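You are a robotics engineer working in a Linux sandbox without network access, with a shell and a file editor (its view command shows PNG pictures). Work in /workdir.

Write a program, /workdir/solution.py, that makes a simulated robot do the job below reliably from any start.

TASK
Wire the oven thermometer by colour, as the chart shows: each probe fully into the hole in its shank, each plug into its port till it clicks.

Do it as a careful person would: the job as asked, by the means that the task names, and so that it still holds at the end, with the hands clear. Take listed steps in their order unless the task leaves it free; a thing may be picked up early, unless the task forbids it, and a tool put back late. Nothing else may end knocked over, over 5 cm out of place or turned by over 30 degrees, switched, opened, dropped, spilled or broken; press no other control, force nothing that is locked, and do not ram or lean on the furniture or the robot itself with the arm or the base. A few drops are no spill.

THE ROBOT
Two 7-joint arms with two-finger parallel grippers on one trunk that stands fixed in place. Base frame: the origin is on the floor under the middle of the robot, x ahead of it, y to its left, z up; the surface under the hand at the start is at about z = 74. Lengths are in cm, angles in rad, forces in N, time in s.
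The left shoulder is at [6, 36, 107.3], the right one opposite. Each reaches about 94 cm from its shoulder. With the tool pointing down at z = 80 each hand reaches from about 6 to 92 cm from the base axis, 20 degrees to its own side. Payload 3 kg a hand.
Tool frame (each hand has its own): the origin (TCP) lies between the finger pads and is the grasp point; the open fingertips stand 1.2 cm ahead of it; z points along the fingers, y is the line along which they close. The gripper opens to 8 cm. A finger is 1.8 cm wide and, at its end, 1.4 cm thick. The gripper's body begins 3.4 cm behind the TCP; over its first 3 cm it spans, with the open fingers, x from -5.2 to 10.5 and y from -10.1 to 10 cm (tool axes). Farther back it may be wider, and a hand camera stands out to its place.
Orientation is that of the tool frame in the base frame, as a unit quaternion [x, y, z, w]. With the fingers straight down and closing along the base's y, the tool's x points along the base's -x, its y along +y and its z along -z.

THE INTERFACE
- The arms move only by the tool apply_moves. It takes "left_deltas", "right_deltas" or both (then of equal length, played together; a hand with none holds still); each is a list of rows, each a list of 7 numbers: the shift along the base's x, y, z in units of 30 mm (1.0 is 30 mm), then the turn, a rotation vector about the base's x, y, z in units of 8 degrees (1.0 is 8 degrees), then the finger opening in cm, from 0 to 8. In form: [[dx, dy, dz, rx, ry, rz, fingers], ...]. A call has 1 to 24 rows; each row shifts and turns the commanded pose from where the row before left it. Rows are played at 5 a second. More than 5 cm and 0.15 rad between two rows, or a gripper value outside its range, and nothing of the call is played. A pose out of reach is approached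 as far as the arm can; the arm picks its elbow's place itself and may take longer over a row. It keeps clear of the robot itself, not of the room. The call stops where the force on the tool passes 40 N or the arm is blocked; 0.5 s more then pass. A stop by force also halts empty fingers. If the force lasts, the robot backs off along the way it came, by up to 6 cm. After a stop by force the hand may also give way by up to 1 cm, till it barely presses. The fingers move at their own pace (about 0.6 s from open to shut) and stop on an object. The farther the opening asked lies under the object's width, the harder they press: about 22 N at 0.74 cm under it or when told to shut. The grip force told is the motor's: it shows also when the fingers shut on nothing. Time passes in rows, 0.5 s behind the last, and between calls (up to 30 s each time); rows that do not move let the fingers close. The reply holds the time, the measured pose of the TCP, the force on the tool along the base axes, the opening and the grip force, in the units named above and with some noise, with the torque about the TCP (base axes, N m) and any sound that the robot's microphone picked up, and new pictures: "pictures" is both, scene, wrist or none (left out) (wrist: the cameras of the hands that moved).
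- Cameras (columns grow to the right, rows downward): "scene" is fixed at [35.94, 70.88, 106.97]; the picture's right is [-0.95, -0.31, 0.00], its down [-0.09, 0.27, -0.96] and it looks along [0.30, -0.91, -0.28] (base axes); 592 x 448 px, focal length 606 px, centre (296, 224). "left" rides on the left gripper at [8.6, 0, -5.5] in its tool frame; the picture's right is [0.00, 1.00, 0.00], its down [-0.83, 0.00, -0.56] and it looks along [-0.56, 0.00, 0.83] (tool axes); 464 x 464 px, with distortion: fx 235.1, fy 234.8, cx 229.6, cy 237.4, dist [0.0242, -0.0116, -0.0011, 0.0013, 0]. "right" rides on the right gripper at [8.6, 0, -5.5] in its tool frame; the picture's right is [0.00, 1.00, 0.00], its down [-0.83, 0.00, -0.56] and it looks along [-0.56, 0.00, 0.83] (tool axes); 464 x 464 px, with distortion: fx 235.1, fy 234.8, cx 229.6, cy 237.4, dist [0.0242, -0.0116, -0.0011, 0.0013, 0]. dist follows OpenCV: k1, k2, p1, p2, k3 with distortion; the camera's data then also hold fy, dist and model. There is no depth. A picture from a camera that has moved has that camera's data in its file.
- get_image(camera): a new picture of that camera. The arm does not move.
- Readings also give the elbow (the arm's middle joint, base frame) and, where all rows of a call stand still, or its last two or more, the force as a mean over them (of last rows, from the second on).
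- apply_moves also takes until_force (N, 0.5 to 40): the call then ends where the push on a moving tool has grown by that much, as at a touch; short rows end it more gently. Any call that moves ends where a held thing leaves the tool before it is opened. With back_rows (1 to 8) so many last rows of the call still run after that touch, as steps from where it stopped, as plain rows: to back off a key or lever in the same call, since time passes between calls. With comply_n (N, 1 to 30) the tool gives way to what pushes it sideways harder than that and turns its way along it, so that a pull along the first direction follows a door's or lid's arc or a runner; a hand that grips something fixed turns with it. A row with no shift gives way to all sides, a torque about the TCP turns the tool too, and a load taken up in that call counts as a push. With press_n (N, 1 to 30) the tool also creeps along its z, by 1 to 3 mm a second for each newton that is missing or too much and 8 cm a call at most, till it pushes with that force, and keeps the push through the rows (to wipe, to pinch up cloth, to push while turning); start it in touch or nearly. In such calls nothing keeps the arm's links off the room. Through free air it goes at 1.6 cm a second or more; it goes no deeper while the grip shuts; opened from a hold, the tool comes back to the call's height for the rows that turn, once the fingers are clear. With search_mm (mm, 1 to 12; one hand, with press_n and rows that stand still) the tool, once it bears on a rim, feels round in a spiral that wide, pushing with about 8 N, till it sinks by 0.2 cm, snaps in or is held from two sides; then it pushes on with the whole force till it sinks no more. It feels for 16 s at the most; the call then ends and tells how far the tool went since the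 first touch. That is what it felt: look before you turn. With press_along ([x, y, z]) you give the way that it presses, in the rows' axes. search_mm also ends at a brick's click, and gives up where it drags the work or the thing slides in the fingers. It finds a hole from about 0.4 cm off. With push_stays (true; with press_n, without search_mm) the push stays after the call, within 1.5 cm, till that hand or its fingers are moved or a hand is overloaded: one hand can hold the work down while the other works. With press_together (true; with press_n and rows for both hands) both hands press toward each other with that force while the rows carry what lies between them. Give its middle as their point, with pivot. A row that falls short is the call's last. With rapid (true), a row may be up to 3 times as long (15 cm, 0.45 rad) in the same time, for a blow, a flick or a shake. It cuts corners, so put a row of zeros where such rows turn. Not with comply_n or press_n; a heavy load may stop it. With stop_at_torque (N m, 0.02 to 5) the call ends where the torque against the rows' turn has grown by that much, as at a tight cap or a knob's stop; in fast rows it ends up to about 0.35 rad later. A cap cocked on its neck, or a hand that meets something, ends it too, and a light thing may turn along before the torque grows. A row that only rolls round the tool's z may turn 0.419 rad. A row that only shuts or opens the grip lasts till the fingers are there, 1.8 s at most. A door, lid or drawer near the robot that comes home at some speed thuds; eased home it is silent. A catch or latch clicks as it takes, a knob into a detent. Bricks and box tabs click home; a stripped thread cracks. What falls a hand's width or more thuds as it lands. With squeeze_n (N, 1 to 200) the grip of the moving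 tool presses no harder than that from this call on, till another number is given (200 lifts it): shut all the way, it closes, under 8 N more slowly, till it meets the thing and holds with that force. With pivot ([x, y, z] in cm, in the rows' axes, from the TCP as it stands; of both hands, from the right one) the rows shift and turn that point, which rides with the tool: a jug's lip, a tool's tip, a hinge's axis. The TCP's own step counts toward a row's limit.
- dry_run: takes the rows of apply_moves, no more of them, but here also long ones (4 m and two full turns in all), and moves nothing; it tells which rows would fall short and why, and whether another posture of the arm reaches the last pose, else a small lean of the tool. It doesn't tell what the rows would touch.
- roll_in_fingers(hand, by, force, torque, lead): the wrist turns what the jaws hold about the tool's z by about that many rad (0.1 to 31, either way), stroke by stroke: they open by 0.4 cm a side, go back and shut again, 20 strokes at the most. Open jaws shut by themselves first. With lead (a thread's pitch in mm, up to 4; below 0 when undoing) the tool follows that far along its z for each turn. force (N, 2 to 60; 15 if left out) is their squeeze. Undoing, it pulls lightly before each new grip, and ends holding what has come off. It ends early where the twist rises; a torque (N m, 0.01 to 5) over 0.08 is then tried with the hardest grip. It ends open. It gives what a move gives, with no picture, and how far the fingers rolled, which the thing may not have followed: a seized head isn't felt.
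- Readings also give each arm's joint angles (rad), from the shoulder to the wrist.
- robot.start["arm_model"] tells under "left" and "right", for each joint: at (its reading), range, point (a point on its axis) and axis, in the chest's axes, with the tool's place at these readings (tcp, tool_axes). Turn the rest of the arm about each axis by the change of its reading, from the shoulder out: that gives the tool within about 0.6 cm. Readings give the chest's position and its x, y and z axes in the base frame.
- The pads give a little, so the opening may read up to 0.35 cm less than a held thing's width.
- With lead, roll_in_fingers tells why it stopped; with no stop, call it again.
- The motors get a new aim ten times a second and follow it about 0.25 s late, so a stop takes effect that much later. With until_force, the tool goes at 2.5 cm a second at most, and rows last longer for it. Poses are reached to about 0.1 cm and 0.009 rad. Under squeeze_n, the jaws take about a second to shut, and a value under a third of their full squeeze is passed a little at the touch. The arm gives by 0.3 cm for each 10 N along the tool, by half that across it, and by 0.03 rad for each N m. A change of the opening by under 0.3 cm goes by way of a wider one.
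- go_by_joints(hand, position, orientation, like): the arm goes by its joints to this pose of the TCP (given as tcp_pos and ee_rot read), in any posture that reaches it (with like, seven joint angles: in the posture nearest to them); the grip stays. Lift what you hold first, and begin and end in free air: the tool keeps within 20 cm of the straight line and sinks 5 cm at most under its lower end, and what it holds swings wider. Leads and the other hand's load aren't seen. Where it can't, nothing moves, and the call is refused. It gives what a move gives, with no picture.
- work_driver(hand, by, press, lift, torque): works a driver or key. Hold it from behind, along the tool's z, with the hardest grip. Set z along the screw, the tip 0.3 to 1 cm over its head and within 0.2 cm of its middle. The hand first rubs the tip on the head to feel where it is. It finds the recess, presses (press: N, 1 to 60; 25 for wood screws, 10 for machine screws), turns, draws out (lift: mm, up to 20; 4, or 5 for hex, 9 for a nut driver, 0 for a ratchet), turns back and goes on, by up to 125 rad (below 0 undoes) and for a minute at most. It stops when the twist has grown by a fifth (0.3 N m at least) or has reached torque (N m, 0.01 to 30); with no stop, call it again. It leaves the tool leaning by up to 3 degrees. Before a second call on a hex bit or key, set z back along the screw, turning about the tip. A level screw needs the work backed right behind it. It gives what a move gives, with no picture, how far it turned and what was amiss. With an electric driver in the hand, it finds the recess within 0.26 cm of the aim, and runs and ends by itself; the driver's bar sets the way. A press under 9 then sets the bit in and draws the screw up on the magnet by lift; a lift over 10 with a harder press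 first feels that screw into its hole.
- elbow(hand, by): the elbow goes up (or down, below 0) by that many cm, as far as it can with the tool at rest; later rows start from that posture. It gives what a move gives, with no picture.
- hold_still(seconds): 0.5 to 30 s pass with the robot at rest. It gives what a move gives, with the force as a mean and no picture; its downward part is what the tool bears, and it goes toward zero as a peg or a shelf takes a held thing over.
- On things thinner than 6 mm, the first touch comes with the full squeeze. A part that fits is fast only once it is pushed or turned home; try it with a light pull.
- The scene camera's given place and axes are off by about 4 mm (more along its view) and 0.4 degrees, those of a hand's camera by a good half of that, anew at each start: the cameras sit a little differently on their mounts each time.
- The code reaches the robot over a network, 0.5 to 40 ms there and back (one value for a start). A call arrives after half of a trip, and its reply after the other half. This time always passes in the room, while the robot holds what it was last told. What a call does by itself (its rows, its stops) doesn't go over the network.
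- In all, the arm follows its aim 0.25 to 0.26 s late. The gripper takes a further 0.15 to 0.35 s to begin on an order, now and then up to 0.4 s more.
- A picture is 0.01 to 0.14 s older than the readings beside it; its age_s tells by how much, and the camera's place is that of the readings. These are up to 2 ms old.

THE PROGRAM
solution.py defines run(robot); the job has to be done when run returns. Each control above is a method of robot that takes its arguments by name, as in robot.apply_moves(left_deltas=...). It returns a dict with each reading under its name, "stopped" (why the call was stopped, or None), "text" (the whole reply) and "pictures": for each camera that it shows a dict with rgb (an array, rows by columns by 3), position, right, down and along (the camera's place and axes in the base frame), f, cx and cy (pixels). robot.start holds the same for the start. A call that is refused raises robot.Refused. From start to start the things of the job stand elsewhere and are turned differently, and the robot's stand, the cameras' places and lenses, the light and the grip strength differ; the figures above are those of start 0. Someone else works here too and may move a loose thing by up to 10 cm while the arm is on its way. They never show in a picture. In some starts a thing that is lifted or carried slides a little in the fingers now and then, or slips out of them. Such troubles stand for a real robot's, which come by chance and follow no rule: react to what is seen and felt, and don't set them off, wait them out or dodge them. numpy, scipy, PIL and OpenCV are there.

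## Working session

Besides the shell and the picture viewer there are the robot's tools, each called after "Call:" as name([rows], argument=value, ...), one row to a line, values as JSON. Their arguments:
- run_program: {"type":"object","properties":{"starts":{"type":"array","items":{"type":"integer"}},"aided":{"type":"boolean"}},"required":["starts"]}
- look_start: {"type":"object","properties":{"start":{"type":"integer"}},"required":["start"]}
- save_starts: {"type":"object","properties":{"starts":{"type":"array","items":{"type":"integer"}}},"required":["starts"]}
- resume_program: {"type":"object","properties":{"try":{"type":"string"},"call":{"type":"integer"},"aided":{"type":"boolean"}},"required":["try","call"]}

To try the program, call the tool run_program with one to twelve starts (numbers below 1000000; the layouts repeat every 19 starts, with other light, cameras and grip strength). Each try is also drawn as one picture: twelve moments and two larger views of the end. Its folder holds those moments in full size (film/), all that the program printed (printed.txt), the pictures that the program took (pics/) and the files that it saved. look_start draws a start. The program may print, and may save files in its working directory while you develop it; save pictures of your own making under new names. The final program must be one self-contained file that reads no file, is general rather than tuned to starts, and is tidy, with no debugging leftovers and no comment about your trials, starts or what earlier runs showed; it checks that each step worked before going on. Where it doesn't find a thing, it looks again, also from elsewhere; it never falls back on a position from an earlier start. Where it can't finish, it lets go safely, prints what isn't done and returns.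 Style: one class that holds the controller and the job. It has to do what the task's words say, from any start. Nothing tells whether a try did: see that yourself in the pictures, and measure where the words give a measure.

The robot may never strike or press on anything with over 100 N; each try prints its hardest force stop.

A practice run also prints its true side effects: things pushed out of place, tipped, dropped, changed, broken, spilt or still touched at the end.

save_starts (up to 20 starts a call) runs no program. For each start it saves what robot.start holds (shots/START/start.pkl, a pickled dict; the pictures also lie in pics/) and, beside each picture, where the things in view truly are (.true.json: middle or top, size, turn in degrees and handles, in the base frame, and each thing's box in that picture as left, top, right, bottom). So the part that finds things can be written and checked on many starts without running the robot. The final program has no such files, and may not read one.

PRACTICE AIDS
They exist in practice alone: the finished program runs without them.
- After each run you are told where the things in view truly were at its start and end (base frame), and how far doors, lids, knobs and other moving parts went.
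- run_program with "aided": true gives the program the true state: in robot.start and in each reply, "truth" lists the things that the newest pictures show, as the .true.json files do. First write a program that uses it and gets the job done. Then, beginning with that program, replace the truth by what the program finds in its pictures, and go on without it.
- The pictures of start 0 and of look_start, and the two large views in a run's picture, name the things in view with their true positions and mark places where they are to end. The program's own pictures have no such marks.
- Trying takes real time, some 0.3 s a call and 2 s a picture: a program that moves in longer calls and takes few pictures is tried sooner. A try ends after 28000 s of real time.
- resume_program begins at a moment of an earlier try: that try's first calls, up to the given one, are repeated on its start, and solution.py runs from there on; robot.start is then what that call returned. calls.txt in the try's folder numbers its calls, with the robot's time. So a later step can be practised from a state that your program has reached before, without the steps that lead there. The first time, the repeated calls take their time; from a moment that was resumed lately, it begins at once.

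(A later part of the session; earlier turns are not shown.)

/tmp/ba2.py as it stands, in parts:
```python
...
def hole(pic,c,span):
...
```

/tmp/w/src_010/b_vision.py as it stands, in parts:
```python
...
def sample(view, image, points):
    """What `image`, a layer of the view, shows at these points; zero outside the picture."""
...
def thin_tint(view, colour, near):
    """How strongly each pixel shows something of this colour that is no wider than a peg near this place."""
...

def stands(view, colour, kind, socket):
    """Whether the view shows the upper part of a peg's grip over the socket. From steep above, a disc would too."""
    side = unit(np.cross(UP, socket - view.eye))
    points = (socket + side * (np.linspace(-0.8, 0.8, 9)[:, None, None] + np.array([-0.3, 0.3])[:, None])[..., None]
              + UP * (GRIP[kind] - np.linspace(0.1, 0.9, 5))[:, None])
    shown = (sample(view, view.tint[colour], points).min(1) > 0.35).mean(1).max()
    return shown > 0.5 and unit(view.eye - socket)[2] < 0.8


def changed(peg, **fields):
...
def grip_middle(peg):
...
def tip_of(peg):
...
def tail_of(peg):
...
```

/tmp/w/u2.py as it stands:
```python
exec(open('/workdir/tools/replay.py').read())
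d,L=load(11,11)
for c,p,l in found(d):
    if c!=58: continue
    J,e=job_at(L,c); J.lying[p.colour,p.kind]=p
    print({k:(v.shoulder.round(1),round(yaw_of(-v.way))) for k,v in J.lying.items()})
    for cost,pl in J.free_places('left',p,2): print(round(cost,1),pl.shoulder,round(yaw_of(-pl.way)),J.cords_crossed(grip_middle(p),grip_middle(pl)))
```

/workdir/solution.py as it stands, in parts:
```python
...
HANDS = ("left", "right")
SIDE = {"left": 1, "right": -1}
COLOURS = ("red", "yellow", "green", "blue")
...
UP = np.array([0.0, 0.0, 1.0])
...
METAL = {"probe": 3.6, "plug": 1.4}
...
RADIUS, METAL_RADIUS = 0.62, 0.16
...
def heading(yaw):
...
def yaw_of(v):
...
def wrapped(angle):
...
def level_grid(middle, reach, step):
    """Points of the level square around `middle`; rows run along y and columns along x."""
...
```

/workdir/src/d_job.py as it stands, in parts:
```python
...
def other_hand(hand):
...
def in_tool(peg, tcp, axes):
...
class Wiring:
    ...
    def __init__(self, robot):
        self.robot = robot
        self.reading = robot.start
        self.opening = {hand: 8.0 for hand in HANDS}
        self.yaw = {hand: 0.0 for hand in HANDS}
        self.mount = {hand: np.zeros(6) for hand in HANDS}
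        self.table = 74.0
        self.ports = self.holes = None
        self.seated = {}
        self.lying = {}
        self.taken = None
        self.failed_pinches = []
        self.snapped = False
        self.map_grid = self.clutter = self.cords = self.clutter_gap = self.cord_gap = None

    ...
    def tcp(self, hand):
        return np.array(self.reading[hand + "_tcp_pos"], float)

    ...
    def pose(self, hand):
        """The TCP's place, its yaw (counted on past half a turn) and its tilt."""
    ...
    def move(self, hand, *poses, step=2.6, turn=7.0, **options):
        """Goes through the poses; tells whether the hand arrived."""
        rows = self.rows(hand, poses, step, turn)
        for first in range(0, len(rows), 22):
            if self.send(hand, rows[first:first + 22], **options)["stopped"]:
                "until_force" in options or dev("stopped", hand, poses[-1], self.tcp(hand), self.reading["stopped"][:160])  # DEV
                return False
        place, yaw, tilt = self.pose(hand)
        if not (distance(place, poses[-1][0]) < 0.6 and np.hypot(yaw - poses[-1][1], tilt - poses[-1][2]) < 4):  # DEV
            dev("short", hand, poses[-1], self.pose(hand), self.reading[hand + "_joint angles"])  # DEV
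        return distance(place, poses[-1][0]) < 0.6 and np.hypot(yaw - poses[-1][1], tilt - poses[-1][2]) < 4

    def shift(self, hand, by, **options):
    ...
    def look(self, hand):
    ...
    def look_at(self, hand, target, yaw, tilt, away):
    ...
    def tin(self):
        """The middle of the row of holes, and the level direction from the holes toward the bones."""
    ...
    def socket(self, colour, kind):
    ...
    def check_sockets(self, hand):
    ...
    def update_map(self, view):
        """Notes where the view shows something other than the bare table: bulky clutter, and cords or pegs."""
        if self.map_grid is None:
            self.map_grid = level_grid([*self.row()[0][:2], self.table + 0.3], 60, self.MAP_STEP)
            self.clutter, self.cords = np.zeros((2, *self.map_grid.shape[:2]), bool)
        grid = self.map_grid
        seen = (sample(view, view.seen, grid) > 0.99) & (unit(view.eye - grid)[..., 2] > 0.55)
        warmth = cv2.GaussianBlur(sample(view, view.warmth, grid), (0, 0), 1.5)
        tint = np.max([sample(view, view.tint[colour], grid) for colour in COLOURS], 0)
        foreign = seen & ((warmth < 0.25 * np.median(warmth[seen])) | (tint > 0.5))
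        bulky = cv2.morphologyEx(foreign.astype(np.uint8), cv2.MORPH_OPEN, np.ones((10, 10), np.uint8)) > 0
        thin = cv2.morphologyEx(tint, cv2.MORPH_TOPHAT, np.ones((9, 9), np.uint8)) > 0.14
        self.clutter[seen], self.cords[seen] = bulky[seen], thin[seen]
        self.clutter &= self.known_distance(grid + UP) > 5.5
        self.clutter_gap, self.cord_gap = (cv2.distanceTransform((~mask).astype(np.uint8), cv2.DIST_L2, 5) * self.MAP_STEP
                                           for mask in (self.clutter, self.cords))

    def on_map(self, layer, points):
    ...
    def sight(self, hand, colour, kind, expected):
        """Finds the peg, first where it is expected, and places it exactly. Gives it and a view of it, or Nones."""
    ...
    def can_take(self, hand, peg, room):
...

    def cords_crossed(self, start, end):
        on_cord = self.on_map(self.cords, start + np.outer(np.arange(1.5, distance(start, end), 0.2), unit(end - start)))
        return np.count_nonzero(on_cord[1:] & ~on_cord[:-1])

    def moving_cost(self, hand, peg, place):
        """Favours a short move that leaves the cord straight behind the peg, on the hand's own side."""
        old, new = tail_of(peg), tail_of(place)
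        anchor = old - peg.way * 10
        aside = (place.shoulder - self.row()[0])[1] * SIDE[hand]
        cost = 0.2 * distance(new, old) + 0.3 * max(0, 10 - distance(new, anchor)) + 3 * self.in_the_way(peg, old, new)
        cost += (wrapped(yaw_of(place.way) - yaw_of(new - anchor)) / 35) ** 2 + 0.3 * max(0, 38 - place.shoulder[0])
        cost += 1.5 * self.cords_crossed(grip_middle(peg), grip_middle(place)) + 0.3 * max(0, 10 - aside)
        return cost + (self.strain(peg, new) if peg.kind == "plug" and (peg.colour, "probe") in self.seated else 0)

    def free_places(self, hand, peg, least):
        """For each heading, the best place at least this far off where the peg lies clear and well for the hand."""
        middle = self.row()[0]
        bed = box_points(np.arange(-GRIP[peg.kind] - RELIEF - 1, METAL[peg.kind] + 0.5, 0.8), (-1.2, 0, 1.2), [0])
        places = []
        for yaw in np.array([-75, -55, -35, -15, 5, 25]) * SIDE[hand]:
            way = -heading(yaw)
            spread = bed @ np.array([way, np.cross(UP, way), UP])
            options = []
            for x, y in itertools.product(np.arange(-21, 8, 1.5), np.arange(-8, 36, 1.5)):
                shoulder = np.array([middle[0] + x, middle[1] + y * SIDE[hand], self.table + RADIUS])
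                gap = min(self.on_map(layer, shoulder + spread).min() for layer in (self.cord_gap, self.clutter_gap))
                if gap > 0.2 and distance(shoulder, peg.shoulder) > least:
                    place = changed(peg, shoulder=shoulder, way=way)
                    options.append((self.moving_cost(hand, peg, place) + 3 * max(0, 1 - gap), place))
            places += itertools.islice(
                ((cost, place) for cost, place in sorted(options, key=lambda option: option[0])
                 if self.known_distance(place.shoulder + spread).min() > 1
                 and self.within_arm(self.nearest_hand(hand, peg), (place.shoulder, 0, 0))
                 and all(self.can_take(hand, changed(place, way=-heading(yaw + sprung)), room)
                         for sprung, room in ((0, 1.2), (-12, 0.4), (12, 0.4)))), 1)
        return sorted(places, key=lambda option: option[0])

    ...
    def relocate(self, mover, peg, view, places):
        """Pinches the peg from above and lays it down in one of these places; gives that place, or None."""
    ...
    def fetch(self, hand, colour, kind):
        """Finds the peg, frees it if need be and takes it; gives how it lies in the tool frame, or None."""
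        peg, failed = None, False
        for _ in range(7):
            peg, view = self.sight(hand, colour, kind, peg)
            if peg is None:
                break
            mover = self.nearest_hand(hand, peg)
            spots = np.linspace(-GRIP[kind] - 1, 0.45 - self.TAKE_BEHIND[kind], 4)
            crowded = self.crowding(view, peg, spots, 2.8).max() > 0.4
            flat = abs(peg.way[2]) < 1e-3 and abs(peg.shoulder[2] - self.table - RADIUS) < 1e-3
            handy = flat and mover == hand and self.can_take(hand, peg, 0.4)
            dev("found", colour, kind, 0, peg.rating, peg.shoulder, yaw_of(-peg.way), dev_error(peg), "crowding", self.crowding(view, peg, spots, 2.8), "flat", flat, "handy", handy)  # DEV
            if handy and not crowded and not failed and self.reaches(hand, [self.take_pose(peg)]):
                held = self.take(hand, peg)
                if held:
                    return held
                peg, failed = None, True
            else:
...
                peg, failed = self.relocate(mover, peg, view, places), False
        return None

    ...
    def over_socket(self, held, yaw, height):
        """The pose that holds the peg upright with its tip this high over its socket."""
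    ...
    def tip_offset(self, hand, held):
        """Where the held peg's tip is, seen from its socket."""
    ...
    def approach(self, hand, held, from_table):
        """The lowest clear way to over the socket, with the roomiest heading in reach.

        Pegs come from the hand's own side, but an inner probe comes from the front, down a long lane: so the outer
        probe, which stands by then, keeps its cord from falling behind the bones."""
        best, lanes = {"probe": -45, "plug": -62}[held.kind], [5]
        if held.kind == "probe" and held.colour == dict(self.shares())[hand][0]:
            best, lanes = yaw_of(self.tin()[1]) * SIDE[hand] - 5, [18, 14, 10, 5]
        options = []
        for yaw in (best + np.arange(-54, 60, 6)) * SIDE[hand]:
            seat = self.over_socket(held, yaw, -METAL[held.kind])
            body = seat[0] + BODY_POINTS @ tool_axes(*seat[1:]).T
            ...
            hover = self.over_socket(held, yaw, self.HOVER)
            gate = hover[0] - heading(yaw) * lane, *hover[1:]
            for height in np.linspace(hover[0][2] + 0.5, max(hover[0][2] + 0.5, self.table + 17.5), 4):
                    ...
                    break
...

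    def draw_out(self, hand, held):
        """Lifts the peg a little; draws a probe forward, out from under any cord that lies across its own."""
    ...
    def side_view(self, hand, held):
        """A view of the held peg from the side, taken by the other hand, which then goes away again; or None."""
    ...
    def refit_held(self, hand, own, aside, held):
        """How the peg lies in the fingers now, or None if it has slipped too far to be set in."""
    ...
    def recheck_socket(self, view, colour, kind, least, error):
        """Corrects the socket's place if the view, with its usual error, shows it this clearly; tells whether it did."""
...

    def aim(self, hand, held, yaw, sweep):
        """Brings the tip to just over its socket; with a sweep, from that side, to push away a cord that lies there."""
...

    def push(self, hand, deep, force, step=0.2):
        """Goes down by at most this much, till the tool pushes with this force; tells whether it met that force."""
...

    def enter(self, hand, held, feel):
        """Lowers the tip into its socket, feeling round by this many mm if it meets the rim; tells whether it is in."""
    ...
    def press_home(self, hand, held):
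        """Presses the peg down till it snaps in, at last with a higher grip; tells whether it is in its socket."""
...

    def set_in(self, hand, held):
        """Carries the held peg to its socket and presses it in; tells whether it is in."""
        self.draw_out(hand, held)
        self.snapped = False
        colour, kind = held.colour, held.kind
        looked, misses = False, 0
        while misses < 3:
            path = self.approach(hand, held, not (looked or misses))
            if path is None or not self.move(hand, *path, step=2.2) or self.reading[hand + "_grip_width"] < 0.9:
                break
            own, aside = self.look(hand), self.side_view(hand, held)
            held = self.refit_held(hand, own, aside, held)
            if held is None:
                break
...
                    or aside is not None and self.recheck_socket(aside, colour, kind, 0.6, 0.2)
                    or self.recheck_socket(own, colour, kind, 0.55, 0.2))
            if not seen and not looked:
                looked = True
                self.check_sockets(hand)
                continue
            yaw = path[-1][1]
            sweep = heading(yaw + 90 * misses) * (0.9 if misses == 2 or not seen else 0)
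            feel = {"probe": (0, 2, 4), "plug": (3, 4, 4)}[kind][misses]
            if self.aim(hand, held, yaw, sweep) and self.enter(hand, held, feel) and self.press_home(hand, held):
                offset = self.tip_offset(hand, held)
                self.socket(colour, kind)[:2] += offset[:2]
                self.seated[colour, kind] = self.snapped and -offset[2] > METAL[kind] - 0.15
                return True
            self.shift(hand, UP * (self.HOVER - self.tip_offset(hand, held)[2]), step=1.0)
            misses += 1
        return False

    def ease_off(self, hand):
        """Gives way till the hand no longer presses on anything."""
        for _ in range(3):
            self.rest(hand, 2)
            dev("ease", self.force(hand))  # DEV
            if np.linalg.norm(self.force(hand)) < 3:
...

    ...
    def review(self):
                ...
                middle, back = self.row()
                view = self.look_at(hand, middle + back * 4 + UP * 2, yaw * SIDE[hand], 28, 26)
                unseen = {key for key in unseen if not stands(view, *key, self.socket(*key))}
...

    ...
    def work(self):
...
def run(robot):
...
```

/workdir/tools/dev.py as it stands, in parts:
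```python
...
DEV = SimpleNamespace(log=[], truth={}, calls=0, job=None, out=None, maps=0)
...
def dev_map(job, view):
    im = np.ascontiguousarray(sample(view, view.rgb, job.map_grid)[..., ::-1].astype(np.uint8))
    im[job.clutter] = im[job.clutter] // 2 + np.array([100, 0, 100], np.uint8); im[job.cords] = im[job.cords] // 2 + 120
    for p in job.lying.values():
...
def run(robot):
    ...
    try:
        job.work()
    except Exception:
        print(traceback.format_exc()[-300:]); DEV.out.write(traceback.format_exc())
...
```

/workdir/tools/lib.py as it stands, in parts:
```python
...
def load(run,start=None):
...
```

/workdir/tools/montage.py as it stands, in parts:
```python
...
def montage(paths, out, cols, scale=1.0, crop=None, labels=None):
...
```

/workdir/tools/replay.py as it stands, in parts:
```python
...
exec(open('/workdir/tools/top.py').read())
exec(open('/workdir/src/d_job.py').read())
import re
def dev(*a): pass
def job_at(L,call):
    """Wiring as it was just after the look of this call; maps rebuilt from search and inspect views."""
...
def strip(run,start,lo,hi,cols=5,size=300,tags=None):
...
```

```bash
cd /workdir && cp -r src /tmp/w/src_011 && python3 - <<'EOF'
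p='src/d_job.py'; s=open(p).read()
def put(start,end,new):
    global s
    i=s.index(start); j=s.index(end,i); s=s[:i]+new+s[j:]
def rep(a,b):
    global s
    assert s.count(a)==1,(a,s.count(a)); s=s.replace(a,b)
# colour-wise cord map
rep('''            self.clutter, self.cords = np.zeros((2, *self.map_grid.shape[:2]), bool)
''','''            self.clutter = np.zeros(self.map_grid.shape[:2], bool)
            self.cords = np.zeros((*self.clutter.shape, len(COLOURS)), bool)
''')
rep('''        tint = np.max([sample(view, view.tint[colour], grid) for colour in COLOURS], 0)
''','''        tints = np.stack([sample(view, view.tint[colour], grid) for colour in COLOURS], -1)
        tint = tints.max(-1)
''')
rep('''        self.clutter[seen], self.cords[seen] = bulky[seen], thin[seen]
''','''        self.clutter[seen], self.cords[seen] = bulky[seen], (thin[..., None] & (tints == tint[..., None]))[seen]
''')
rep('for mask in (self.clutter, self.cords))','for mask in (self.clutter, self.cords.any(-1)))')
put('    def cords_crossed(','    def moving_cost(','''    def dragging(self, peg, place):
        """How much of the other cords the peg and its own would sweep sideways. A pull at a standing probe can roll
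        its shank, so the cords of those count most."""
        anchor = tail_of(peg) - peg.way * 10
        lines = (np.vstack([np.linspace(tip_of(one), tail_of(one), 8), np.linspace(tail_of(one), anchor, 9)[1:]])
                 for one in (peg, place))
        swept = np.linspace(*lines, 25)
        areas = np.abs(np.cross(*np.gradient(swept, axis=(0, 1)))[..., 2])
        weights = [(colour != peg.colour) * (0.8 if (colour, "probe") in self.seated else 0.25) for colour in COLOURS]
        return float((areas * (self.on_map(self.cords, swept) @ weights)).sum())

''')
rep('1.5 * self.cords_crossed(grip_middle(peg), grip_middle(place))','self.dragging(peg, place)')
rep('''    def free_places(self, hand, peg, least):
        """For each heading, the best place at least this far off where the peg lies clear and well for the hand."""''',
'''    def free_places(self, hand, peg, least, sprung=0.0):
        """For each heading, the best place at least this far off where the peg lies clear and well for the hand, also
        if its cord turns it a little, or by as much as it has `sprung` before."""''')
rep('''                 and all(self.can_take(hand, changed(place, way=-heading(yaw + sprung)), room)
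                         for sprung, room in ((0, 1.2), (-12, 0.4), (12, 0.4)))), 1)''','''                 and all(self.can_take(hand, changed(place, way=-heading(yaw + turn)), room)
                         for turn, room in ((0, 1.2), (-12, 0.4), (12, 0.4), (sprung, 0.4)))), 1)''')
rep('''        peg, failed = None, False
        for _ in range(7):
            peg, view = self.sight(hand, colour, kind, peg)
            if peg is None:
                break
''','''        laid, failed = None, False
        for _ in range(7):
            peg, view = self.sight(hand, colour, kind, laid)
            if peg is None:
                break
''')
rep('''                peg, failed = None, True
            else:
                places = self.free_places(hand, peg, 8 if crowded else 2)
                peg, failed = self.relocate(mover, peg, view, places), False
''','''                laid, failed = None, True
            else:
                sprung = np.clip(1.3 * wrapped(yaw_of(peg.way) - yaw_of(laid.way)), -60, 60) if laid else 0.0
                places = self.free_places(hand, peg, 8 if crowded else 2, sprung) or self.free_places(hand, peg, 2)
                laid, failed = self.relocate(mover, peg, view, places), False
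''')
# oblique lane
rep('''        Pegs come from the hand's own side, but an inner probe comes from the front, down a long lane: so the outer
        probe, which stands by then, keeps its cord from falling behind the bones."""
        best, lanes = {"probe": -45, "plug": -62}[held.kind], [5]
''','''        Pegs come from the hand's own side, but an inner probe comes from the front, down a long, slanting lane: so the
        outer probe, which stands by then, keeps its cord from the bones, and the cord trails beside the hole."""
        best, slant, lanes = {"probe": -45, "plug": -62}[held.kind], 0, [5]
''')
rep('best, lanes = yaw_of(self.tin()[1]) * SIDE[hand] - 5, [18, 14, 10, 5]','best, slant, lanes = yaw_of(self.tin()[1]) * SIDE[hand] - 5, -17 * SIDE[hand], [19, 15, 11, 5]')
rep('gate = hover[0] - heading(yaw) * lane','gate = hover[0] - heading(yaw + slant) * lane')
put('    def aim(','    def push(','''    def aim(self, hand, held, yaw):
        """Brings the tip to just over its socket; tells whether it got there without touching anything."""
        place, yaw, tilt = self.over_socket(held, yaw, 0.3)
        if not self.move(hand, (place + UP * 0.3, yaw, tilt), step=0.5, until_force=4):
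            return False
        for _ in range(3):
            self.move(hand, (place, yaw, tilt), until_force=4)
            if np.linalg.norm(self.tip_offset(hand, held)[:2]) < 0.03:
                break
        dev("aimed", self.tip_offset(hand, held))  # DEV
        return True

    def sweep(self, hand, held, yaw, toward):
        """Passes the tip closely over the socket, to push away a cord that lies there."""
        place, yaw, tilt = self.over_socket(held, yaw, 0.1)
        start, end = place - toward * 0.9, place + toward * 2.2
        self.move(hand, (start + UP * 0.8, yaw, tilt), (start, yaw, tilt), step=0.3, until_force=3)
        self.move(hand, (end, yaw, tilt), step=0.2, until_force=2.5)
        dev("swept", toward, self.tip_offset(hand, held))  # DEV
        self.shift(hand, UP * 0.6)

    def line_up(self, hand, held, yaw):
        """Aims the peg, and clears away any cord that its grip would come down on; tells whether it is aimed."""
        for _ in range(3):
            if not self.aim(hand, held, yaw):
                return False
            toward = cord_beside(self.look(hand), held, self.socket(held.colour, held.kind), heading(yaw + 120 * SIDE[hand]))
            if toward is None:
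                return True
            self.sweep(hand, held, yaw, toward)
        return self.aim(hand, held, yaw)

''')
rep('''            yaw = path[-1][1]
            sweep = heading(yaw + 90 * misses) * (0.9 if misses == 2 or not seen else 0)
''','')
rep('self.aim(hand, held, yaw, sweep) and','self.line_up(hand, held, path[-1][1]) and')
rep('''view = self.look_at(hand, middle + back * 4 + UP * 2, yaw * SIDE[hand], 28, 26)''','''view = self.look_at(hand, middle + back * 4 + UP * 2, yaw * SIDE[hand], 22, 29)''')
open(p,'w').write(s)
p='src/b_vision.py'; s=open(p).read()
rep('''def stands(''','''def cord_beside(view, peg, socket, fallback):
    """The level direction in which to push a cord that shows close to the peg's socket, or None if there is none.

    A cord right across the socket is pushed to the side of `fallback`. A port's disc hides cords of its own colour."""
    offsets = level_grid([0, 0, 0], 1.3, 0.1).reshape(-1, 3)
    colours = [colour for colour in COLOURS if peg.kind == "probe" or colour != peg.colour]
    shown = np.max([sample(view, thin_tint(view, colour, socket), socket + offsets) for colour in colours], 0)
    cord = offsets[shown > 0.62]
    if np.count_nonzero(np.linalg.norm(cord, axis=1) < RADIUS + 0.25) < 8:
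        return None
    across = np.cross(UP, np.linalg.svd(cord - cord.mean(0))[2][0])
    aside = cord.mean(0) @ across
    return across * np.sign(aside if abs(aside) > 0.25 else across @ fallback)


def stands(''')
open(p,'w').write(s)
EOF
sed -i 's/im\[job.cords\] = im\[job.cords\]/c = job.cords.any(-1); im[c] = im[c]/' tools/dev.py
cat > tools/resume.py <<'EOF'
# resume.py RUN START CALL 'code': dev build whose run() restores the logged state and executes code (job, held = last held peg)
import sys; A=sys.argv[1:]
exec(open('/workdir/tools/replay.py').read())
import base64,zlib,subprocess
d,L=load(int(A[0]),int(A[1])); call=int(A[2]); J,e=job_at(L,call)
st={k:v for k,v in vars(J).items() if k not in('robot','reading','map_grid','clutter_gap','cord_gap')}
st['mount']={h:[x for x in L if x['cam']==h][-1]['mount'] for h in HANDS}
W=[x for x in L if 'watch' in x]; w=min(W,key=lambda x:abs(x['call']-call))
hand=other_hand(w['cam']); held=in_tool(w['watch'],np.array(w['read'][hand+'_tcp_pos']),Rotation.from_quat(w['read'][hand+'_ee_rot']).as_matrix())
S0=pickle.load(open('/workdir/shots/0/start.pkl','rb'))
blob=base64.b64encode(zlib.compress(pickle.dumps((st,held,J.map_grid[240,240],{h:S0[h+'_joint angles'] for h in HANDS})))).decode()
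subprocess.run(['/workdir/tools/build.sh','dev'])
s=open('/workdir/solution.py').read()
code='\n'.join('        '+l for l in A[3].split('\n'))
s=s.replace('        job.work()\n',f'''        import base64, zlib, __main__
        st, held, mid, home = pickle.loads(zlib.decompress(base64.b64decode("{blob}")))
        vars(job).update(st); job.map_grid = level_grid(mid, 60, job.MAP_STEP); job.taken = held
        job.clutter_gap, job.cord_gap = (cv2.distanceTransform((~m).astype(np.uint8), cv2.DIST_L2, 5) * job.MAP_STEP for m in (job.clutter, job.cords.any(-1)))
        job.reading = dict(robot.start)
        for h in HANDS:
            job.opening[h] = 0.0 if job.reading[h + "_finger_force"] > 5 else round(job.reading[h + "_grip_width"], 1) - 0.1; robot.start[h + "_joint angles"] = home[h]
        globals()["CAP"] += job.reading["time"]
{code}
''')
open('/workdir/solution.py','w').write(s)
EOF
sed -i 's/,J.cords_crossed(grip_middle(p),grip_middle(pl))/,J.dragging(p,pl)/' /tmp/w/u2.py; time python3 /tmp/w/u2.py
python3 tools/resume.py 11 2 69 'job.park("right")
print(job.line_up("left", held, job.pose("left")[1]) and job.enter("left", held, 2) and job.press_home("left", held), job.tip_offset("left", held)); job.look("left")'; python3 -m py_compile solution.py; sed -n 66,71p runs/011_start2/calls.txt
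```

```text
{('red', 'plug'): (array([40.7, 21.9, 74.6]), -28), ('yellow', 'plug'): (array([53.2, 23.1, 74.6]), 19), ('yellow', 'probe'): (array([54.3, 21. , 74.6]), 5)}
2.9 [46.2  14.72 74.63] 25 0.9227358458221272
4.8 [47.7  17.72 74.63] 5 1.3270915623809325
6.1 [40.2  16.22 74.63] -15 2.171887005006881
7.3 [44.7  25.22 74.63] -35 1.9071838531452487
7.6 [55.2  34.22 74.63] -55 5.48599976106577
8.6 [61.2  34.22 74.63] -75 6.1929003539054035
1535 solution.py
66 126.2 s apply_moves
67 126.3 s dry_run
68 130.0 s apply_moves
69 130.8 s apply_moves
70 134.7 s apply_moves
71 136.7 s apply_moves
real	0m2.097s
user	0m2.120s
sys	0m0.182s
```

```bash
cd /workdir && python3 - <<'EOF'
p='src/d_job.py'; s=open(p).read()
def put(start,end,new):
    global s
    i=s.index(start); j=s.index(end,i); s=s[:i]+new+s[j:]
def rep(a,b):
    global s
    assert s.count(a)==1,(a,s.count(a)); s=s.replace(a,b)
put('    def sweep(','    def push(','''    def clear_socket(self, hand, held, yaw, view):
        """Passes the tip closely over the socket, to push away any cord that the peg's grip would come down on."""
        for _ in range(2):
            socket = self.socket(held.colour, held.kind)
            toward = cord_beside(view, held, socket, heading(yaw + 120 * SIDE[hand]))
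            if toward is None:
                return
            place, _, tilt = self.over_socket(held, yaw, 0.1)
            start, end = place - toward * 0.9, place + toward * {"probe": 2.2, "plug": 1.1}[held.kind]
            if self.move(hand, (start + UP * 0.6, yaw, tilt), step=0.5, until_force=4):
                self.move(hand, (start, yaw, tilt), (end, yaw, tilt), step=0.2, until_force=2.5)
            dev("swept", toward, self.tip_offset(hand, held))  # DEV
            self.shift(hand, UP)
            self.move(hand, self.over_socket(held, yaw, self.HOVER), step=1.0)
            view = self.look(hand)
            self.recheck_socket(view, held.colour, held.kind, 0.7, 0.045)

''')
rep('''            if self.line_up(hand, held, path[-1][1]) and''','''            if kind == "probe" or misses:
                self.clear_socket(hand, held, path[-1][1], own)
            if self.aim(hand, held, path[-1][1]) and''')
open(p,'w').write(s)
EOF
python3 tools/resume.py 11 2 69 'job.park("right"); yaw = job.pose("left")[1]
job.clear_socket("left", held, yaw, job.look("left"))
print(job.aim("left", held, yaw) and job.look("left") and job.enter("left", held, 2) and job.look("left") and job.press_home("left", held), job.tip_offset("left", held)); job.look("left")'; python3 -m py_compile solution.py
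```

```text
1534 solution.py
```

Call:
resume_program(try="011_start2", call=69, aided=true)

```text
start 2: the program ran to its end; ended at 179 s after 20 calls; force stops 0; side effects: yellow probe is still touched; picture: runs/012_start2/film.png
truly, at the start (base frame, cm): red probe lead middle [56.5, 25.4, 74.5]; red plug middle [43.8, 31.5, 74.6], turned 64.0 degrees; red probe middle [43.5, 27.2, 74.6], turned 64.0 degrees; yellow probe lead middle [68.1, 36.1, 74.2]; yellow plug middle [54.2, 31.3, 74.6], turned 116.0 degrees; yellow probe middle [57.4, 28.4, 74.6], turned 116.0 degrees; green probe lead middle [56.6, -14.3, 74.2]; green plug middle [41.9, -15.2, 74.6], turned 101.0 degrees; green probe middle [44.2, -18.8, 74.6], turned 101.0 degrees; blue probe lead middle [68.4, -24.2, 74.2]; blue plug middle [54.9, -18.1, 74.6], turned 73.0 degrees; blue probe middle [55.3, -22.4, 74.6], turned 73.0 degrees; blue-tied lamb shank middle [69.5, -4.9, 77.2], turned 1.0 degrees; red-tied lamb shank middle [69.1, 15.5, 77.2], turned 1.0 degrees; green-tied lamb shank middle [69.4, 1.9, 77.2], turned 1.0 degrees; red tomato half middle [53.5, 50.3, 75.7], turned 90.0 degrees
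truly, at the end (base frame, cm): red probe lead middle [59.2, 17.2, 78.1]; red plug middle [42.6, 18.6, 74.7], turned 31.0 degrees; red probe middle [66.0, 15.4, 80.6], turned 45.0 degrees; yellow probe lead middle [61.3, 13.9, 78.9]; yellow plug middle [53.9, 31.7, 74.6], turned -160.0 degrees; yellow probe middle [65.6, 8.6, 83.8], turned 86.0 degrees; green probe lead middle [56.6, -14.3, 74.2]; green plug middle [41.9, -15.2, 74.6], turned 101.0 degrees; green probe middle [44.2, -18.8, 74.6], turned 101.0 degrees; blue probe lead middle [68.4, -24.2, 74.2]; blue plug middle [54.9, -18.1, 74.6], turned 73.0 degrees; blue probe middle [55.3, -22.4, 74.6], turned 73.0 degrees; yellow-tied lamb shank middle [69.2, 8.8, 77.2], turned 1.0 degrees; red-tied lamb shank middle [69.1, 15.6, 77.2], turned 3.0 degrees; green-tied lamb shank middle [69.4, 1.9, 77.2], turned 1.0 degrees; roasting tin middle [69.0, 5.2, 75.4], turned -89.0 degrees
False [-0.18  0.   -0.59]
```

```bash
cd /workdir; cat runs/012_start2/dev.txt; python3 - <<'EOF'
exec(open('/workdir/tools/replay.py').read())
d,L=load(12,2)
ims=[cv2.resize(bgr(ev(e))[::-1,::-1][130:420,140:330],(266,406),interpolation=cv2.INTER_CUBIC) for e in L]
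montage(ims,'/workdir/view/a.png',6,1.0,None,labels=[str(e['call'])+e['tag'][:12] for e in L])
for e in L: print(e['call'],[(t['name'][:11],t['centre'],t.get('tilt')) for t in e['truth'] or [] if t['name'] in('yellow probe','yellow-tied lamb shank')])
EOF
```

```text
[4 142s] swept [-0.47  0.88  0.  ] [-1.    1.92  0.23]
[7 145s] socket 0.63 [ 0. -0.  0.]
[9 151s] swept [-0.49  0.87  0.  ] [-0.92  1.98  0.04]
[12 154s] socket 0.69 [-0.01  0.02  0.  ]
[16 158s] aimed [-0.04 -0.08  0.17]
[18 161s] met [-0.14 -0.07] 0.12 [-1.1  0.2  0.4]
[19 178s] searched [-0.18  0.  ] 0.59 False [-2.2 -1.1  6.9]
[20 178s] end cpu 0.65
2 [('yellow prob', [66.0, 8.6, 88.1], 1), ('yellow-tied', [69.2, 8.7, 77.2], 0)]
7 [('yellow prob', [66.1, 8.5, 88.3], 1), ('yellow-tied', [69.2, 8.7, 77.2], 0)]
12 [('yellow prob', [66.1, 8.8, 88.3], 2), ('yellow-tied', [69.2, 8.7, 77.2], 0)]
17 [('yellow prob', [66.1, 8.6, 84.5], 2), ('yellow-tied', [69.2, 8.7, 77.2], 0)]
20 [('yellow prob', [65.6, 8.6, 83.8], 12), ('yellow-tied', [69.2, 8.8, 77.2], 1)]
```

View /workdir/view/a.png

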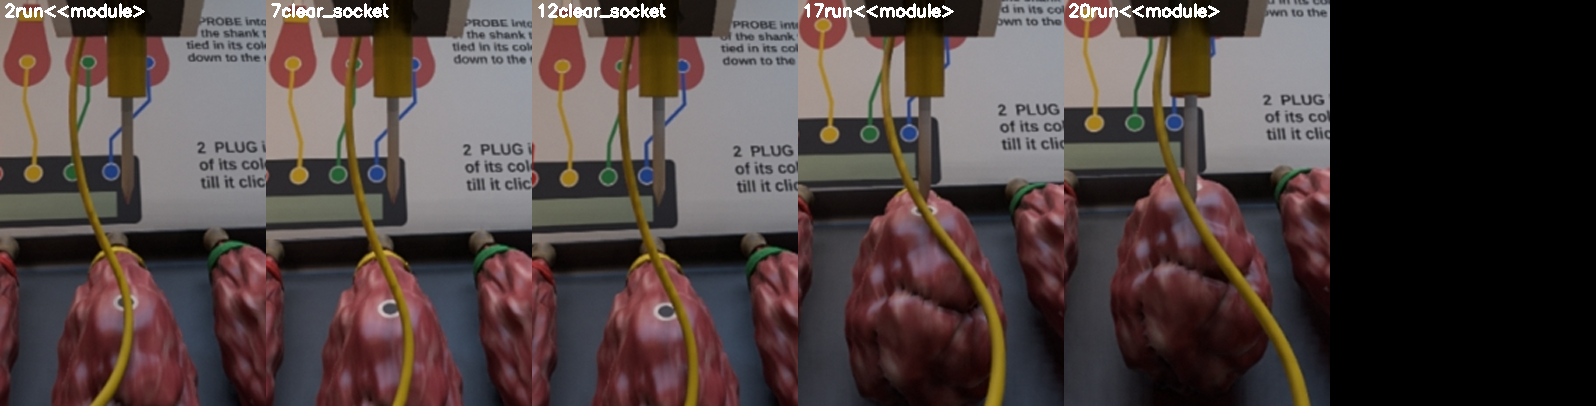

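```bash
cd /workdir && python3 tools/resume.py 11 2 69 'job.park("right"); hover = job.pose("left")
for slant, far in ((-17, 19), (-17, 19), (-45, 14), (-17, 19)):
    gate = (hover[0] - heading(hover[1] + slant) * far + UP * 0.5, *hover[1:])
    job.move("left", gate, hover, step=2.2); job.look("left")'; python3 -m py_compile solution.py
```

```text
1534 solution.py
```

Call:
resume_program(try="011_start2", call=69, aided=true)

```text
start 2: the program ran to its end; ended at 154 s after 9 calls; force stops 0; side effects: yellow probe is still touched; picture: runs/013_start2/film.png
truly, at the start (base frame, cm): red probe lead middle [56.5, 25.4, 74.5]; red plug middle [43.8, 31.5, 74.6], turned 64.0 degrees; red probe middle [43.5, 27.2, 74.6], turned 64.0 degrees; yellow probe lead middle [68.1, 36.1, 74.2]; yellow plug middle [54.2, 31.3, 74.6], turned 116.0 degrees; yellow probe middle [57.4, 28.4, 74.6], turned 116.0 degrees; green probe lead middle [56.6, -14.3, 74.2]; green plug middle [41.9, -15.2, 74.6], turned 101.0 degrees; green probe middle [44.2, -18.8, 74.6], turned 101.0 degrees; blue probe lead middle [68.4, -24.2, 74.2]; blue plug middle [54.9, -18.1, 74.6], turned 73.0 degrees; blue probe middle [55.3, -22.4, 74.6], turned 73.0 degrees; blue-tied lamb shank middle [69.5, -4.9, 77.2], turned 1.0 degrees; red-tied lamb shank middle [69.1, 15.5, 77.2], turned 1.0 degrees; green-tied lamb shank middle [69.4, 1.9, 77.2], turned 1.0 degrees; red tomato half middle [53.5, 50.3, 75.7], turned 90.0 degrees
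truly, at the end (base frame, cm): red probe lead middle [59.2, 17.2, 78.1]; red plug middle [42.6, 18.6, 74.7], turned 31.0 degrees; red probe middle [66.0, 15.4, 80.6], turned 45.0 degrees; yellow probe lead middle [61.9, 14.1, 81.2]; yellow plug middle [53.2, 31.4, 74.6], turned -161.0 degrees; yellow probe middle [66.0, 8.5, 88.3], turned 86.0 degrees; green probe lead middle [56.6, -14.3, 74.2]; green plug middle [41.9, -15.2, 74.6], turned 101.0 degrees; green probe middle [44.2, -18.8, 74.6], turned 101.0 degrees; blue probe lead middle [68.4, -24.2, 74.2]; blue plug middle [54.9, -18.1, 74.6], turned 73.0 degrees; blue probe middle [55.3, -22.4, 74.6], turned 73.0 degrees; yellow-tied lamb shank middle [69.2, 8.7, 77.2], turned 1.0 degrees; green-tied lamb shank middle [69.4, 1.9, 77.2], turned 1.0 degrees; red-tied lamb shank middle [69.1, 15.6, 77.2], turned 3.0 degrees; roasting tin middle [69.0, 5.2, 75.4], turned -89.0 degrees
```

```bash
cd /workdir && cat runs/013_start2/dev.txt; python3 - <<'EOF'
exec(open('/workdir/tools/replay.py').read())
strip(13,2,0,99,4,330)
EOF
```

```text
[9 154s] end cpu 0.50
```

View /workdir/view/a.png

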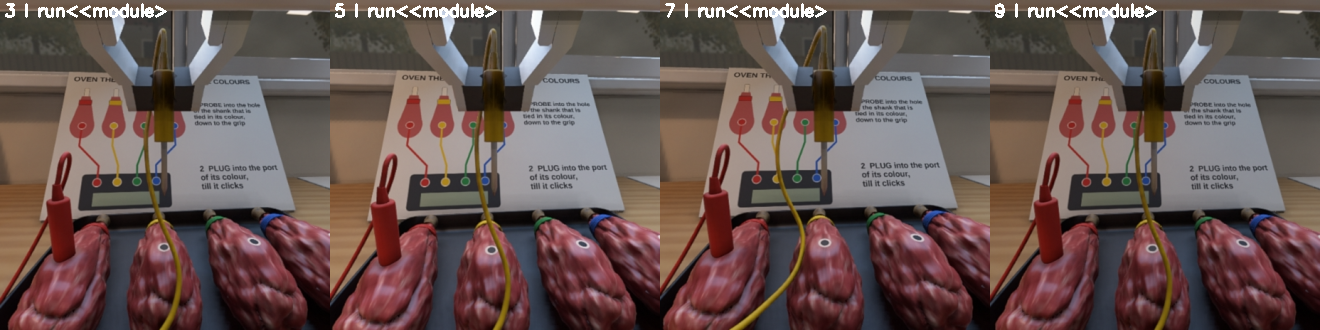

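```bash
cd /workdir && python3 - <<'EOF'
p='src/d_job.py'; s=open(p).read()
def put(start,end,new):
    global s
    i=s.index(start); j=s.index(end,i); s=s[:i]+new+s[j:]
def rep(a,b):
    global s
    assert s.count(a)==1,(a,s.count(a)); s=s.replace(a,b)
put('    def clear_socket(','    def push(','''    def clear_cord(self, hand, held, colour, toward):
        """Gets a cord away from the socket: the peg's own by going out to the side, another by a push with the tip."""
        place, yaw, tilt = self.pose(hand)
        if colour == held.colour:
            self.move(hand, (place - heading(yaw - 50 * SIDE[hand]) * 14 + UP * 0.5, yaw, tilt), step=2.2)
            return
        place, yaw, tilt = self.over_socket(held, yaw, 0.1)
        start, end = place - toward * 0.9, place + toward * {"probe": 2.2, "plug": 1.1}[held.kind]
        if self.move(hand, (start + UP * 0.6, yaw, tilt), step=0.5, until_force=4):
            self.move(hand, (start, yaw, tilt), (end, yaw, tilt), step=0.2, until_force=2.5)
        dev("swept", toward, self.tip_offset(hand, held))  # DEV
        self.shift(hand, UP)

''')
put('    def set_in(','    def ease_off(','''    def set_in(self, hand, held):
        """Carries the held peg to its socket and presses it in; tells whether it is in."""
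        self.draw_out(hand, held)
        self.snapped = False
        colour, kind = held.colour, held.kind
        feels = {"probe": [0, 0, 0, 2], "plug": [3, 4, 4]}[kind]
        cleared = looked = missed = 0
        while missed < len(feels):
            path = self.approach(hand, held, cleared + looked + missed == 0)
            if path is None or not self.move(hand, *path, step=2.2) or self.reading[hand + "_grip_width"] < 0.9:
                break
            yaw = path[-1][1]
            own, aside = self.look(hand), self.side_view(hand, held)
            held = self.refit_held(hand, own, aside, held)
            if held is None:
                break
            seen = (self.recheck_socket(own, colour, kind, 0.7, 0.045)
                    or aside is not None and self.recheck_socket(aside, colour, kind, 0.6, 0.2)
                    or self.recheck_socket(own, colour, kind, 0.55, 0.2))
            cord = cord_beside(own, held, self.socket(colour, kind), heading(yaw + 120 * SIDE[hand]))
            cord and dev("cord", *cord)  # DEV
            if cord and cleared < 2 and (kind == "probe" or missed):
                self.clear_cord(hand, held, *cord)
                cleared += 1
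            elif not seen and looked <= missed:
                self.check_sockets(hand)
                looked += 1
            elif self.aim(hand, held, yaw) and self.enter(hand, held, feels[missed]) and self.press_home(hand, held):
                offset = self.tip_offset(hand, held)
                self.socket(colour, kind)[:2] += offset[:2]
                self.seated[colour, kind] = self.snapped and -offset[2] > METAL[kind] - 0.15
                return True
            else:
                self.shift(hand, UP * (self.HOVER - self.tip_offset(hand, held)[2]), step=1.0)
                missed += 1
        return False

''')
open(p,'w').write(s)
p='src/b_vision.py'; s=open(p).read()
put('def cord_beside(','def stands(','''def cord_beside(view, peg, socket, fallback):
    """The colour of a cord that shows close to the peg's socket and the level direction to push it in, or None.

    A cord right across the socket is pushed to the side of `fallback`. A port's disc hides cords of its own colour."""
    offsets = level_grid([0, 0, 0], 1.3, 0.1).reshape(-1, 3)
    for colour in COLOURS:
        cord = offsets[sample(view, thin_tint(view, colour, socket), socket + offsets) > 0.62]
        if (peg.kind == "probe" or colour != peg.colour) and np.sum(np.linalg.norm(cord, axis=1) < RADIUS + 0.3) > 7:
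            across = np.cross(UP, np.linalg.svd(cord - cord.mean(0))[2][0])
            aside = cord.mean(0) @ across
            return colour, across * np.sign(aside if abs(aside) > 0.25 else across @ fallback)
    return None


''')
open(p,'w').write(s)
EOF
python3 tools/resume.py 11 2 69 'h = "left"; job.park("right"); yaw = job.pose(h)[1]
def off(): return job.tip_offset(h, held)
def row(d): job.send(h, [[*map(float, np.array(d) / 3), 0., 0., 0., 0.]])
for k in range(3):
    job.move(h, job.over_socket(held, yaw, 5), step=1.0); job.move(h, job.over_socket(held, yaw, 2.6), step=0.5, until_force=4); dev("down", off(), job.pose(h)[1:])
    for i in range(4): job.move(h, job.over_socket(held, yaw, 2.3), until_force=4); dev("  fix", off(), job.pose(h)[1:])
    job.rest(h, 1); dev("  rest", off(), job.pose(h)[1:]); job.rest(h, 3); dev("  rest", off(), job.pose(h)[1:])
    for i in range(3): job.shift(h, -UP * 0.3, step=0.15, until_force=6); dev("  sink", off(), job.pose(h)[1:])
for d in ([.05,0,0],[.05,0,0],[.05,0,0],[-.05,0,0],[-.05,0,0],[-.1,0,0],[.1,0,0],[0,.05,0],[0,.05,0],[0,-.1,0],[0,.1,0],[0,0,-.3],[0,0,-.3],[0,0,.3]):
    a = off(); row(d); dev("row", d, off() - a)'; python3 -m py_compile solution.py
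```

```text
1533 solution.py
```

Call:
resume_program(try="011_start2", call=69)

```text
start 2: the program ran to its end; ended at 176 s after 48 calls; force stops 0; side effects: yellow probe is still touched; picture: runs/014_start2/film.png
truly, at the start (base frame, cm): red probe lead middle [56.5, 25.4, 74.5]; red plug middle [43.8, 31.5, 74.6], turned 64.0 degrees; red probe middle [43.5, 27.2, 74.6], turned 64.0 degrees; yellow probe lead middle [68.1, 36.1, 74.2]; yellow plug middle [54.2, 31.3, 74.6], turned 116.0 degrees; yellow probe middle [57.4, 28.4, 74.6], turned 116.0 degrees; green probe lead middle [56.6, -14.3, 74.2]; green plug middle [41.9, -15.2, 74.6], turned 101.0 degrees; green probe middle [44.2, -18.8, 74.6], turned 101.0 degrees; blue probe lead middle [68.4, -24.2, 74.2]; blue plug middle [54.9, -18.1, 74.6], turned 73.0 degrees; blue probe middle [55.3, -22.4, 74.6], turned 73.0 degrees; blue-tied lamb shank middle [69.5, -4.9, 77.2], turned 1.0 degrees; red-tied lamb shank middle [69.1, 15.5, 77.2], turned 1.0 degrees; green-tied lamb shank middle [69.4, 1.9, 77.2], turned 1.0 degrees; red tomato half middle [53.5, 50.3, 75.7], turned 90.0 degrees
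truly, at the end (base frame, cm): red probe lead middle [59.2, 17.2, 78.1]; red plug middle [42.6, 18.6, 74.7], turned 31.0 degrees; red probe middle [66.0, 15.4, 80.6], turned 45.0 degrees; yellow probe lead middle [63.5, 15.0, 81.0]; yellow plug middle [54.0, 31.7, 74.6], turned -159.0 degrees; yellow probe middle [66.3, 8.8, 85.4], turned 86.0 degrees; green probe lead middle [56.6, -14.3, 74.2]; green plug middle [41.9, -15.2, 74.6], turned 101.0 degrees; green probe middle [44.2, -18.8, 74.6], turned 101.0 degrees; blue probe lead middle [68.4, -24.2, 74.2]; blue plug middle [54.9, -18.1, 74.6], turned 73.0 degrees; blue probe middle [55.3, -22.4, 74.6], turned 73.0 degrees; yellow-tied lamb shank middle [69.2, 8.7, 77.2], turned 1.0 degrees; red-tied lamb shank middle [69.1, 15.6, 77.2], turned 3.0 degrees; green-tied lamb shank middle [69.4, 1.9, 77.2], turned 1.0 degrees; roasting tin middle [69.0, 5.2, 75.4], turned -89.0 degrees
```

```bash
cd /workdir && cut -d' ' -f3- runs/014_start2/dev.txt
```

```text
down [0.07 0.15 2.66] (-4.02 45.32)
  fix [-0.06 -0.12  2.27] (-4.05 44.82)
  fix [-0.07 -0.11  2.29] (-4.05 44.82)
  fix [ 0.06 -0.02  2.39] (-4.06 45.18)
  fix [ 0.05 -0.01  2.27] (-4.06 45.18)
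  rest [ 0.06 -0.01  2.28] (-4.17 45.17)
  rest [ 0.06 -0.01  2.28] (-4.17 45.17)
  sink [ 0.15 -0.06  1.92] (-4.06 45.18)
  sink [0.12 0.06 1.67] (-4.06 45.18)
  sink [0.11 0.05 1.4 ] (-4.06 45.18)
down [-0.06  0.06  2.47] (-4.02 45.17)
  fix [ 0.06 -0.02  2.32] (-4.05 44.82)
  fix [-0.04  0.08  2.22] (-4.02 45.17)
  fix [-0.03  0.07  2.32] (-4.06 45.18)
  fix [-0.11 -0.1   2.34] (-4.05 44.82)
  rest [-0.11 -0.09  2.34] (-4.05 44.82)
  rest [-0.11 -0.1   2.34] (-4.05 44.82)
  sink [-0.03 -0.05  2.24] (-4.05 44.82)
  sink [-0.01 -0.04  1.91] (-4.05 44.82)
  sink [ 0.07 -0.05  1.58] (-3.99 44.90)
down [-0.19  0.13  2.7 ] (-4.06 45.18)
  fix [0.   0.1  2.25] (-4.06 45.18)
  fix [ 0.06 -0.07  2.28] (-4.09 44.83)
  fix [ 0.01 -0.08  2.26] (-4.06 45.18)
  fix [ 0.   -0.09  2.38] (-4.11 45.18)
  rest [ 0.   -0.09  2.38] (-4.11 45.18)
  rest [ 0.   -0.09  2.38] (-4.11 45.18)
  sink [ 0.09 -0.05  2.11] (-4.11 45.18)
  sink [0.01 0.03 1.85] (-4.11 45.18)
  sink [ 0.16 -0.02  1.45] (-4.11 45.18)
row (0.05 0 0) [-0.05 -0.03  0.06]
row (0.05 0 0) [ 0.08  0.05 -0.01]
row (0.05 0 0) [0. 0. 0.]
row (-0.05 0 0) [-0.03  0.04  0.  ]
row (-0.05 0 0) [ 0.    0.   -0.02]
row (-0.10 0 0) [-0.09  0.   -0.01]
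row (0.10 0 0) [0.1  0.03 0.03]
row (0 0.05 0) [ 0.02 -0.06 -0.12]
row (0 0.05 0) [-0.01 -0.02  0.05]
row (0 -0.10 0) [-0.06 -0.02  0.1 ]
row (0 0.10 0) [-0.01  0.17 -0.02]
row (0 0 -0.30) [-0.11 -0.08 -0.34]
row (0 0 -0.30) [ 0.09 -0.05 -0.32]
row (0 0 0.30) [0.03 0.1  0.23]
end cpu 0.51
```

```bash
cd /workdir && python3 tools/resume.py 11 2 69 'h = "left"; job.park("right")
def off(): return job.tip_offset(h, held)
def row(d, **o): job.send(h, [[*map(float, np.array(d) / 3), 0., 0., 0., 0.]], **o)
rng = np.random.default_rng(1)
for o in ({}, dict(until_force=6)):
    total = np.zeros(3); E = []
    for k in range(36):
        d = rng.uniform(-.4, .4, 3) - total; total += d; row(d, **o); E.append(off() - total)
    E = np.array(E); dev(E[:, 0] - E[0, 0]); dev(E[:, 1] - E[0, 1]); dev(E[:, 2] - E[0, 2]); dev(E.std(0), np.diff(E, axis=0).std(0))'; python3 -m py_compile solution.py
```

```text
1533 solution.py
```

Call:
resume_program(try="011_start2", call=69)

```text
start 2: the program ran to its end; ended at 189 s after 73 calls; force stops 0; side effects: yellow probe is still touched; picture: runs/015_start2/film.png
truly, at the start (base frame, cm): red probe lead middle [56.5, 25.4, 74.5]; red plug middle [43.8, 31.5, 74.6], turned 64.0 degrees; red probe middle [43.5, 27.2, 74.6], turned 64.0 degrees; yellow probe lead middle [68.1, 36.1, 74.2]; yellow plug middle [54.2, 31.3, 74.6], turned 116.0 degrees; yellow probe middle [57.4, 28.4, 74.6], turned 116.0 degrees; green probe lead middle [56.6, -14.3, 74.2]; green plug middle [41.9, -15.2, 74.6], turned 101.0 degrees; green probe middle [44.2, -18.8, 74.6], turned 101.0 degrees; blue probe lead middle [68.4, -24.2, 74.2]; blue plug middle [54.9, -18.1, 74.6], turned 73.0 degrees; blue probe middle [55.3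, -22.4, 74.6], turned 73.0 degrees; blue-tied lamb shank middle [69.5, -4.9, 77.2], turned 1.0 degrees; red-tied lamb shank middle [69.1, 15.5, 77.2], turned 1.0 degrees; green-tied lamb shank middle [69.4, 1.9, 77.2], turned 1.0 degrees; red tomato half middle [53.5, 50.3, 75.7], turned 90.0 degrees
truly, at the end (base frame, cm): red probe lead middle [59.2, 17.2, 78.1]; red plug middle [42.6, 18.6, 74.7], turned 31.0 degrees; red probe middle [66.0, 15.4, 80.6], turned 45.0 degrees; yellow probe lead middle [63.2, 14.8, 81.7]; yellow plug middle [53.9, 31.7, 74.6], turned -159.0 degrees; yellow probe middle [66.2, 8.6, 88.0], turned 86.0 degrees; green probe lead middle [56.6, -14.3, 74.2]; green plug middle [41.9, -15.2, 74.6], turned 101.0 degrees; green probe middle [44.2, -18.8, 74.6], turned 101.0 degrees; blue probe lead middle [68.4, -24.2, 74.2]; blue plug middle [54.9, -18.1, 74.6], turned 73.0 degrees; blue probe middle [55.3, -22.4, 74.6], turned 73.0 degrees; yellow-tied lamb shank middle [69.2, 8.7, 77.2], turned 1.0 degrees; red-tied lamb shank middle [69.1, 15.6, 77.2], turned 3.0 degrees; green-tied lamb shank middle [69.4, 1.9, 77.2], turned 1.0 degrees; roasting tin middle [69.0, 5.2, 75.4], turned -89.0 degrees
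```

```bash
cd /workdir && cut -d' ' -f3- runs/015_start2/dev.txt | tr -s ' '
```

```text
[ 0. 0.14 0.09 0.07 0.06 0.1 0.13 0.12 0.09 0.15 0.11 0.11 0.11 0.13 0.15 0.03 -0.01 0.02 0.16 0.2 0.21 0.16 0.13 0.09 0.1 0.08 0.04 0.04 0.05 0.03 0.04 0.02 0.03 0.12 0.02 0.08]
[ 0. 0.05 -0.03 -0.02 -0.09 -0.12 -0.11 -0.09 -0.14 -0.04 -0.02 -0. 0.06 0.11 0.02 0.1 0.09 0.1 0.1 0.14 0.12 0.14 0.08 0.08 0.06 0.05 -0.13 0.04 0.06 -0.03 -0.05 -0.02 -0.05 -0. 0.02 0.08]
[ 0. 0.03 0.04 0.02 0.09 0.15 0.15 0.17 0.08 0.09 0.16 0.19 0.15 0.15 -0.04 -0.06 -0. 0.05 0.13 0.17 0.18 0.2 0.23 0.09 0.12 0.12 0.15 0.12 0.11 0.08 0.14 0.04 0.06 0.04 0.1 0.11]
[0.05 0.08 0.07] [0.05 0.06 0.06]
[ 0. 0.03 0.1 0.08 0.14 0.11 0.06 0.04 -0.03 0.01 0.07 -0.01 0.01 0.06 -0.05 -0.01 0.05 -0.05 -0.03 0.15 0.07 0.09 0.04 0. 0.06 0.13 0.08 -0. 0.01 -0.01 0.06 0.03 0.07 0.04 0.03 0.08]
[ 0. -0.05 -0.05 -0.14 -0.16 -0.1 -0.04 -0.09 -0.13 -0.16 0.04 -0.07 -0.13 -0.03 -0.05 -0.02 -0.01 -0.07 -0.17 0.02 -0.07 -0.14 -0.12 -0.16 -0.12 -0.11 -0.12 -0.27 -0.14 -0.12 -0.08 -0.03 -0.11 -0.11 -0.13 -0.11]
[ 0. -0.06 0.06 -0.03 -0.14 -0.15 -0.1 -0.08 -0.16 -0.17 -0.13 -0.2 -0.07 -0.11 -0.15 -0.14 -0.05 -0.11 -0.13 -0.1 -0.13 -0.06 -0.04 -0.01 -0.11 -0.05 -0.06 0.11 -0.02 -0.03 -0.01 -0.06 -0.06 -0.08 -0.15 -0.05]
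[0.05 0.06 0.06] [0.06 0.08 0.07]
end cpu 0.46
```

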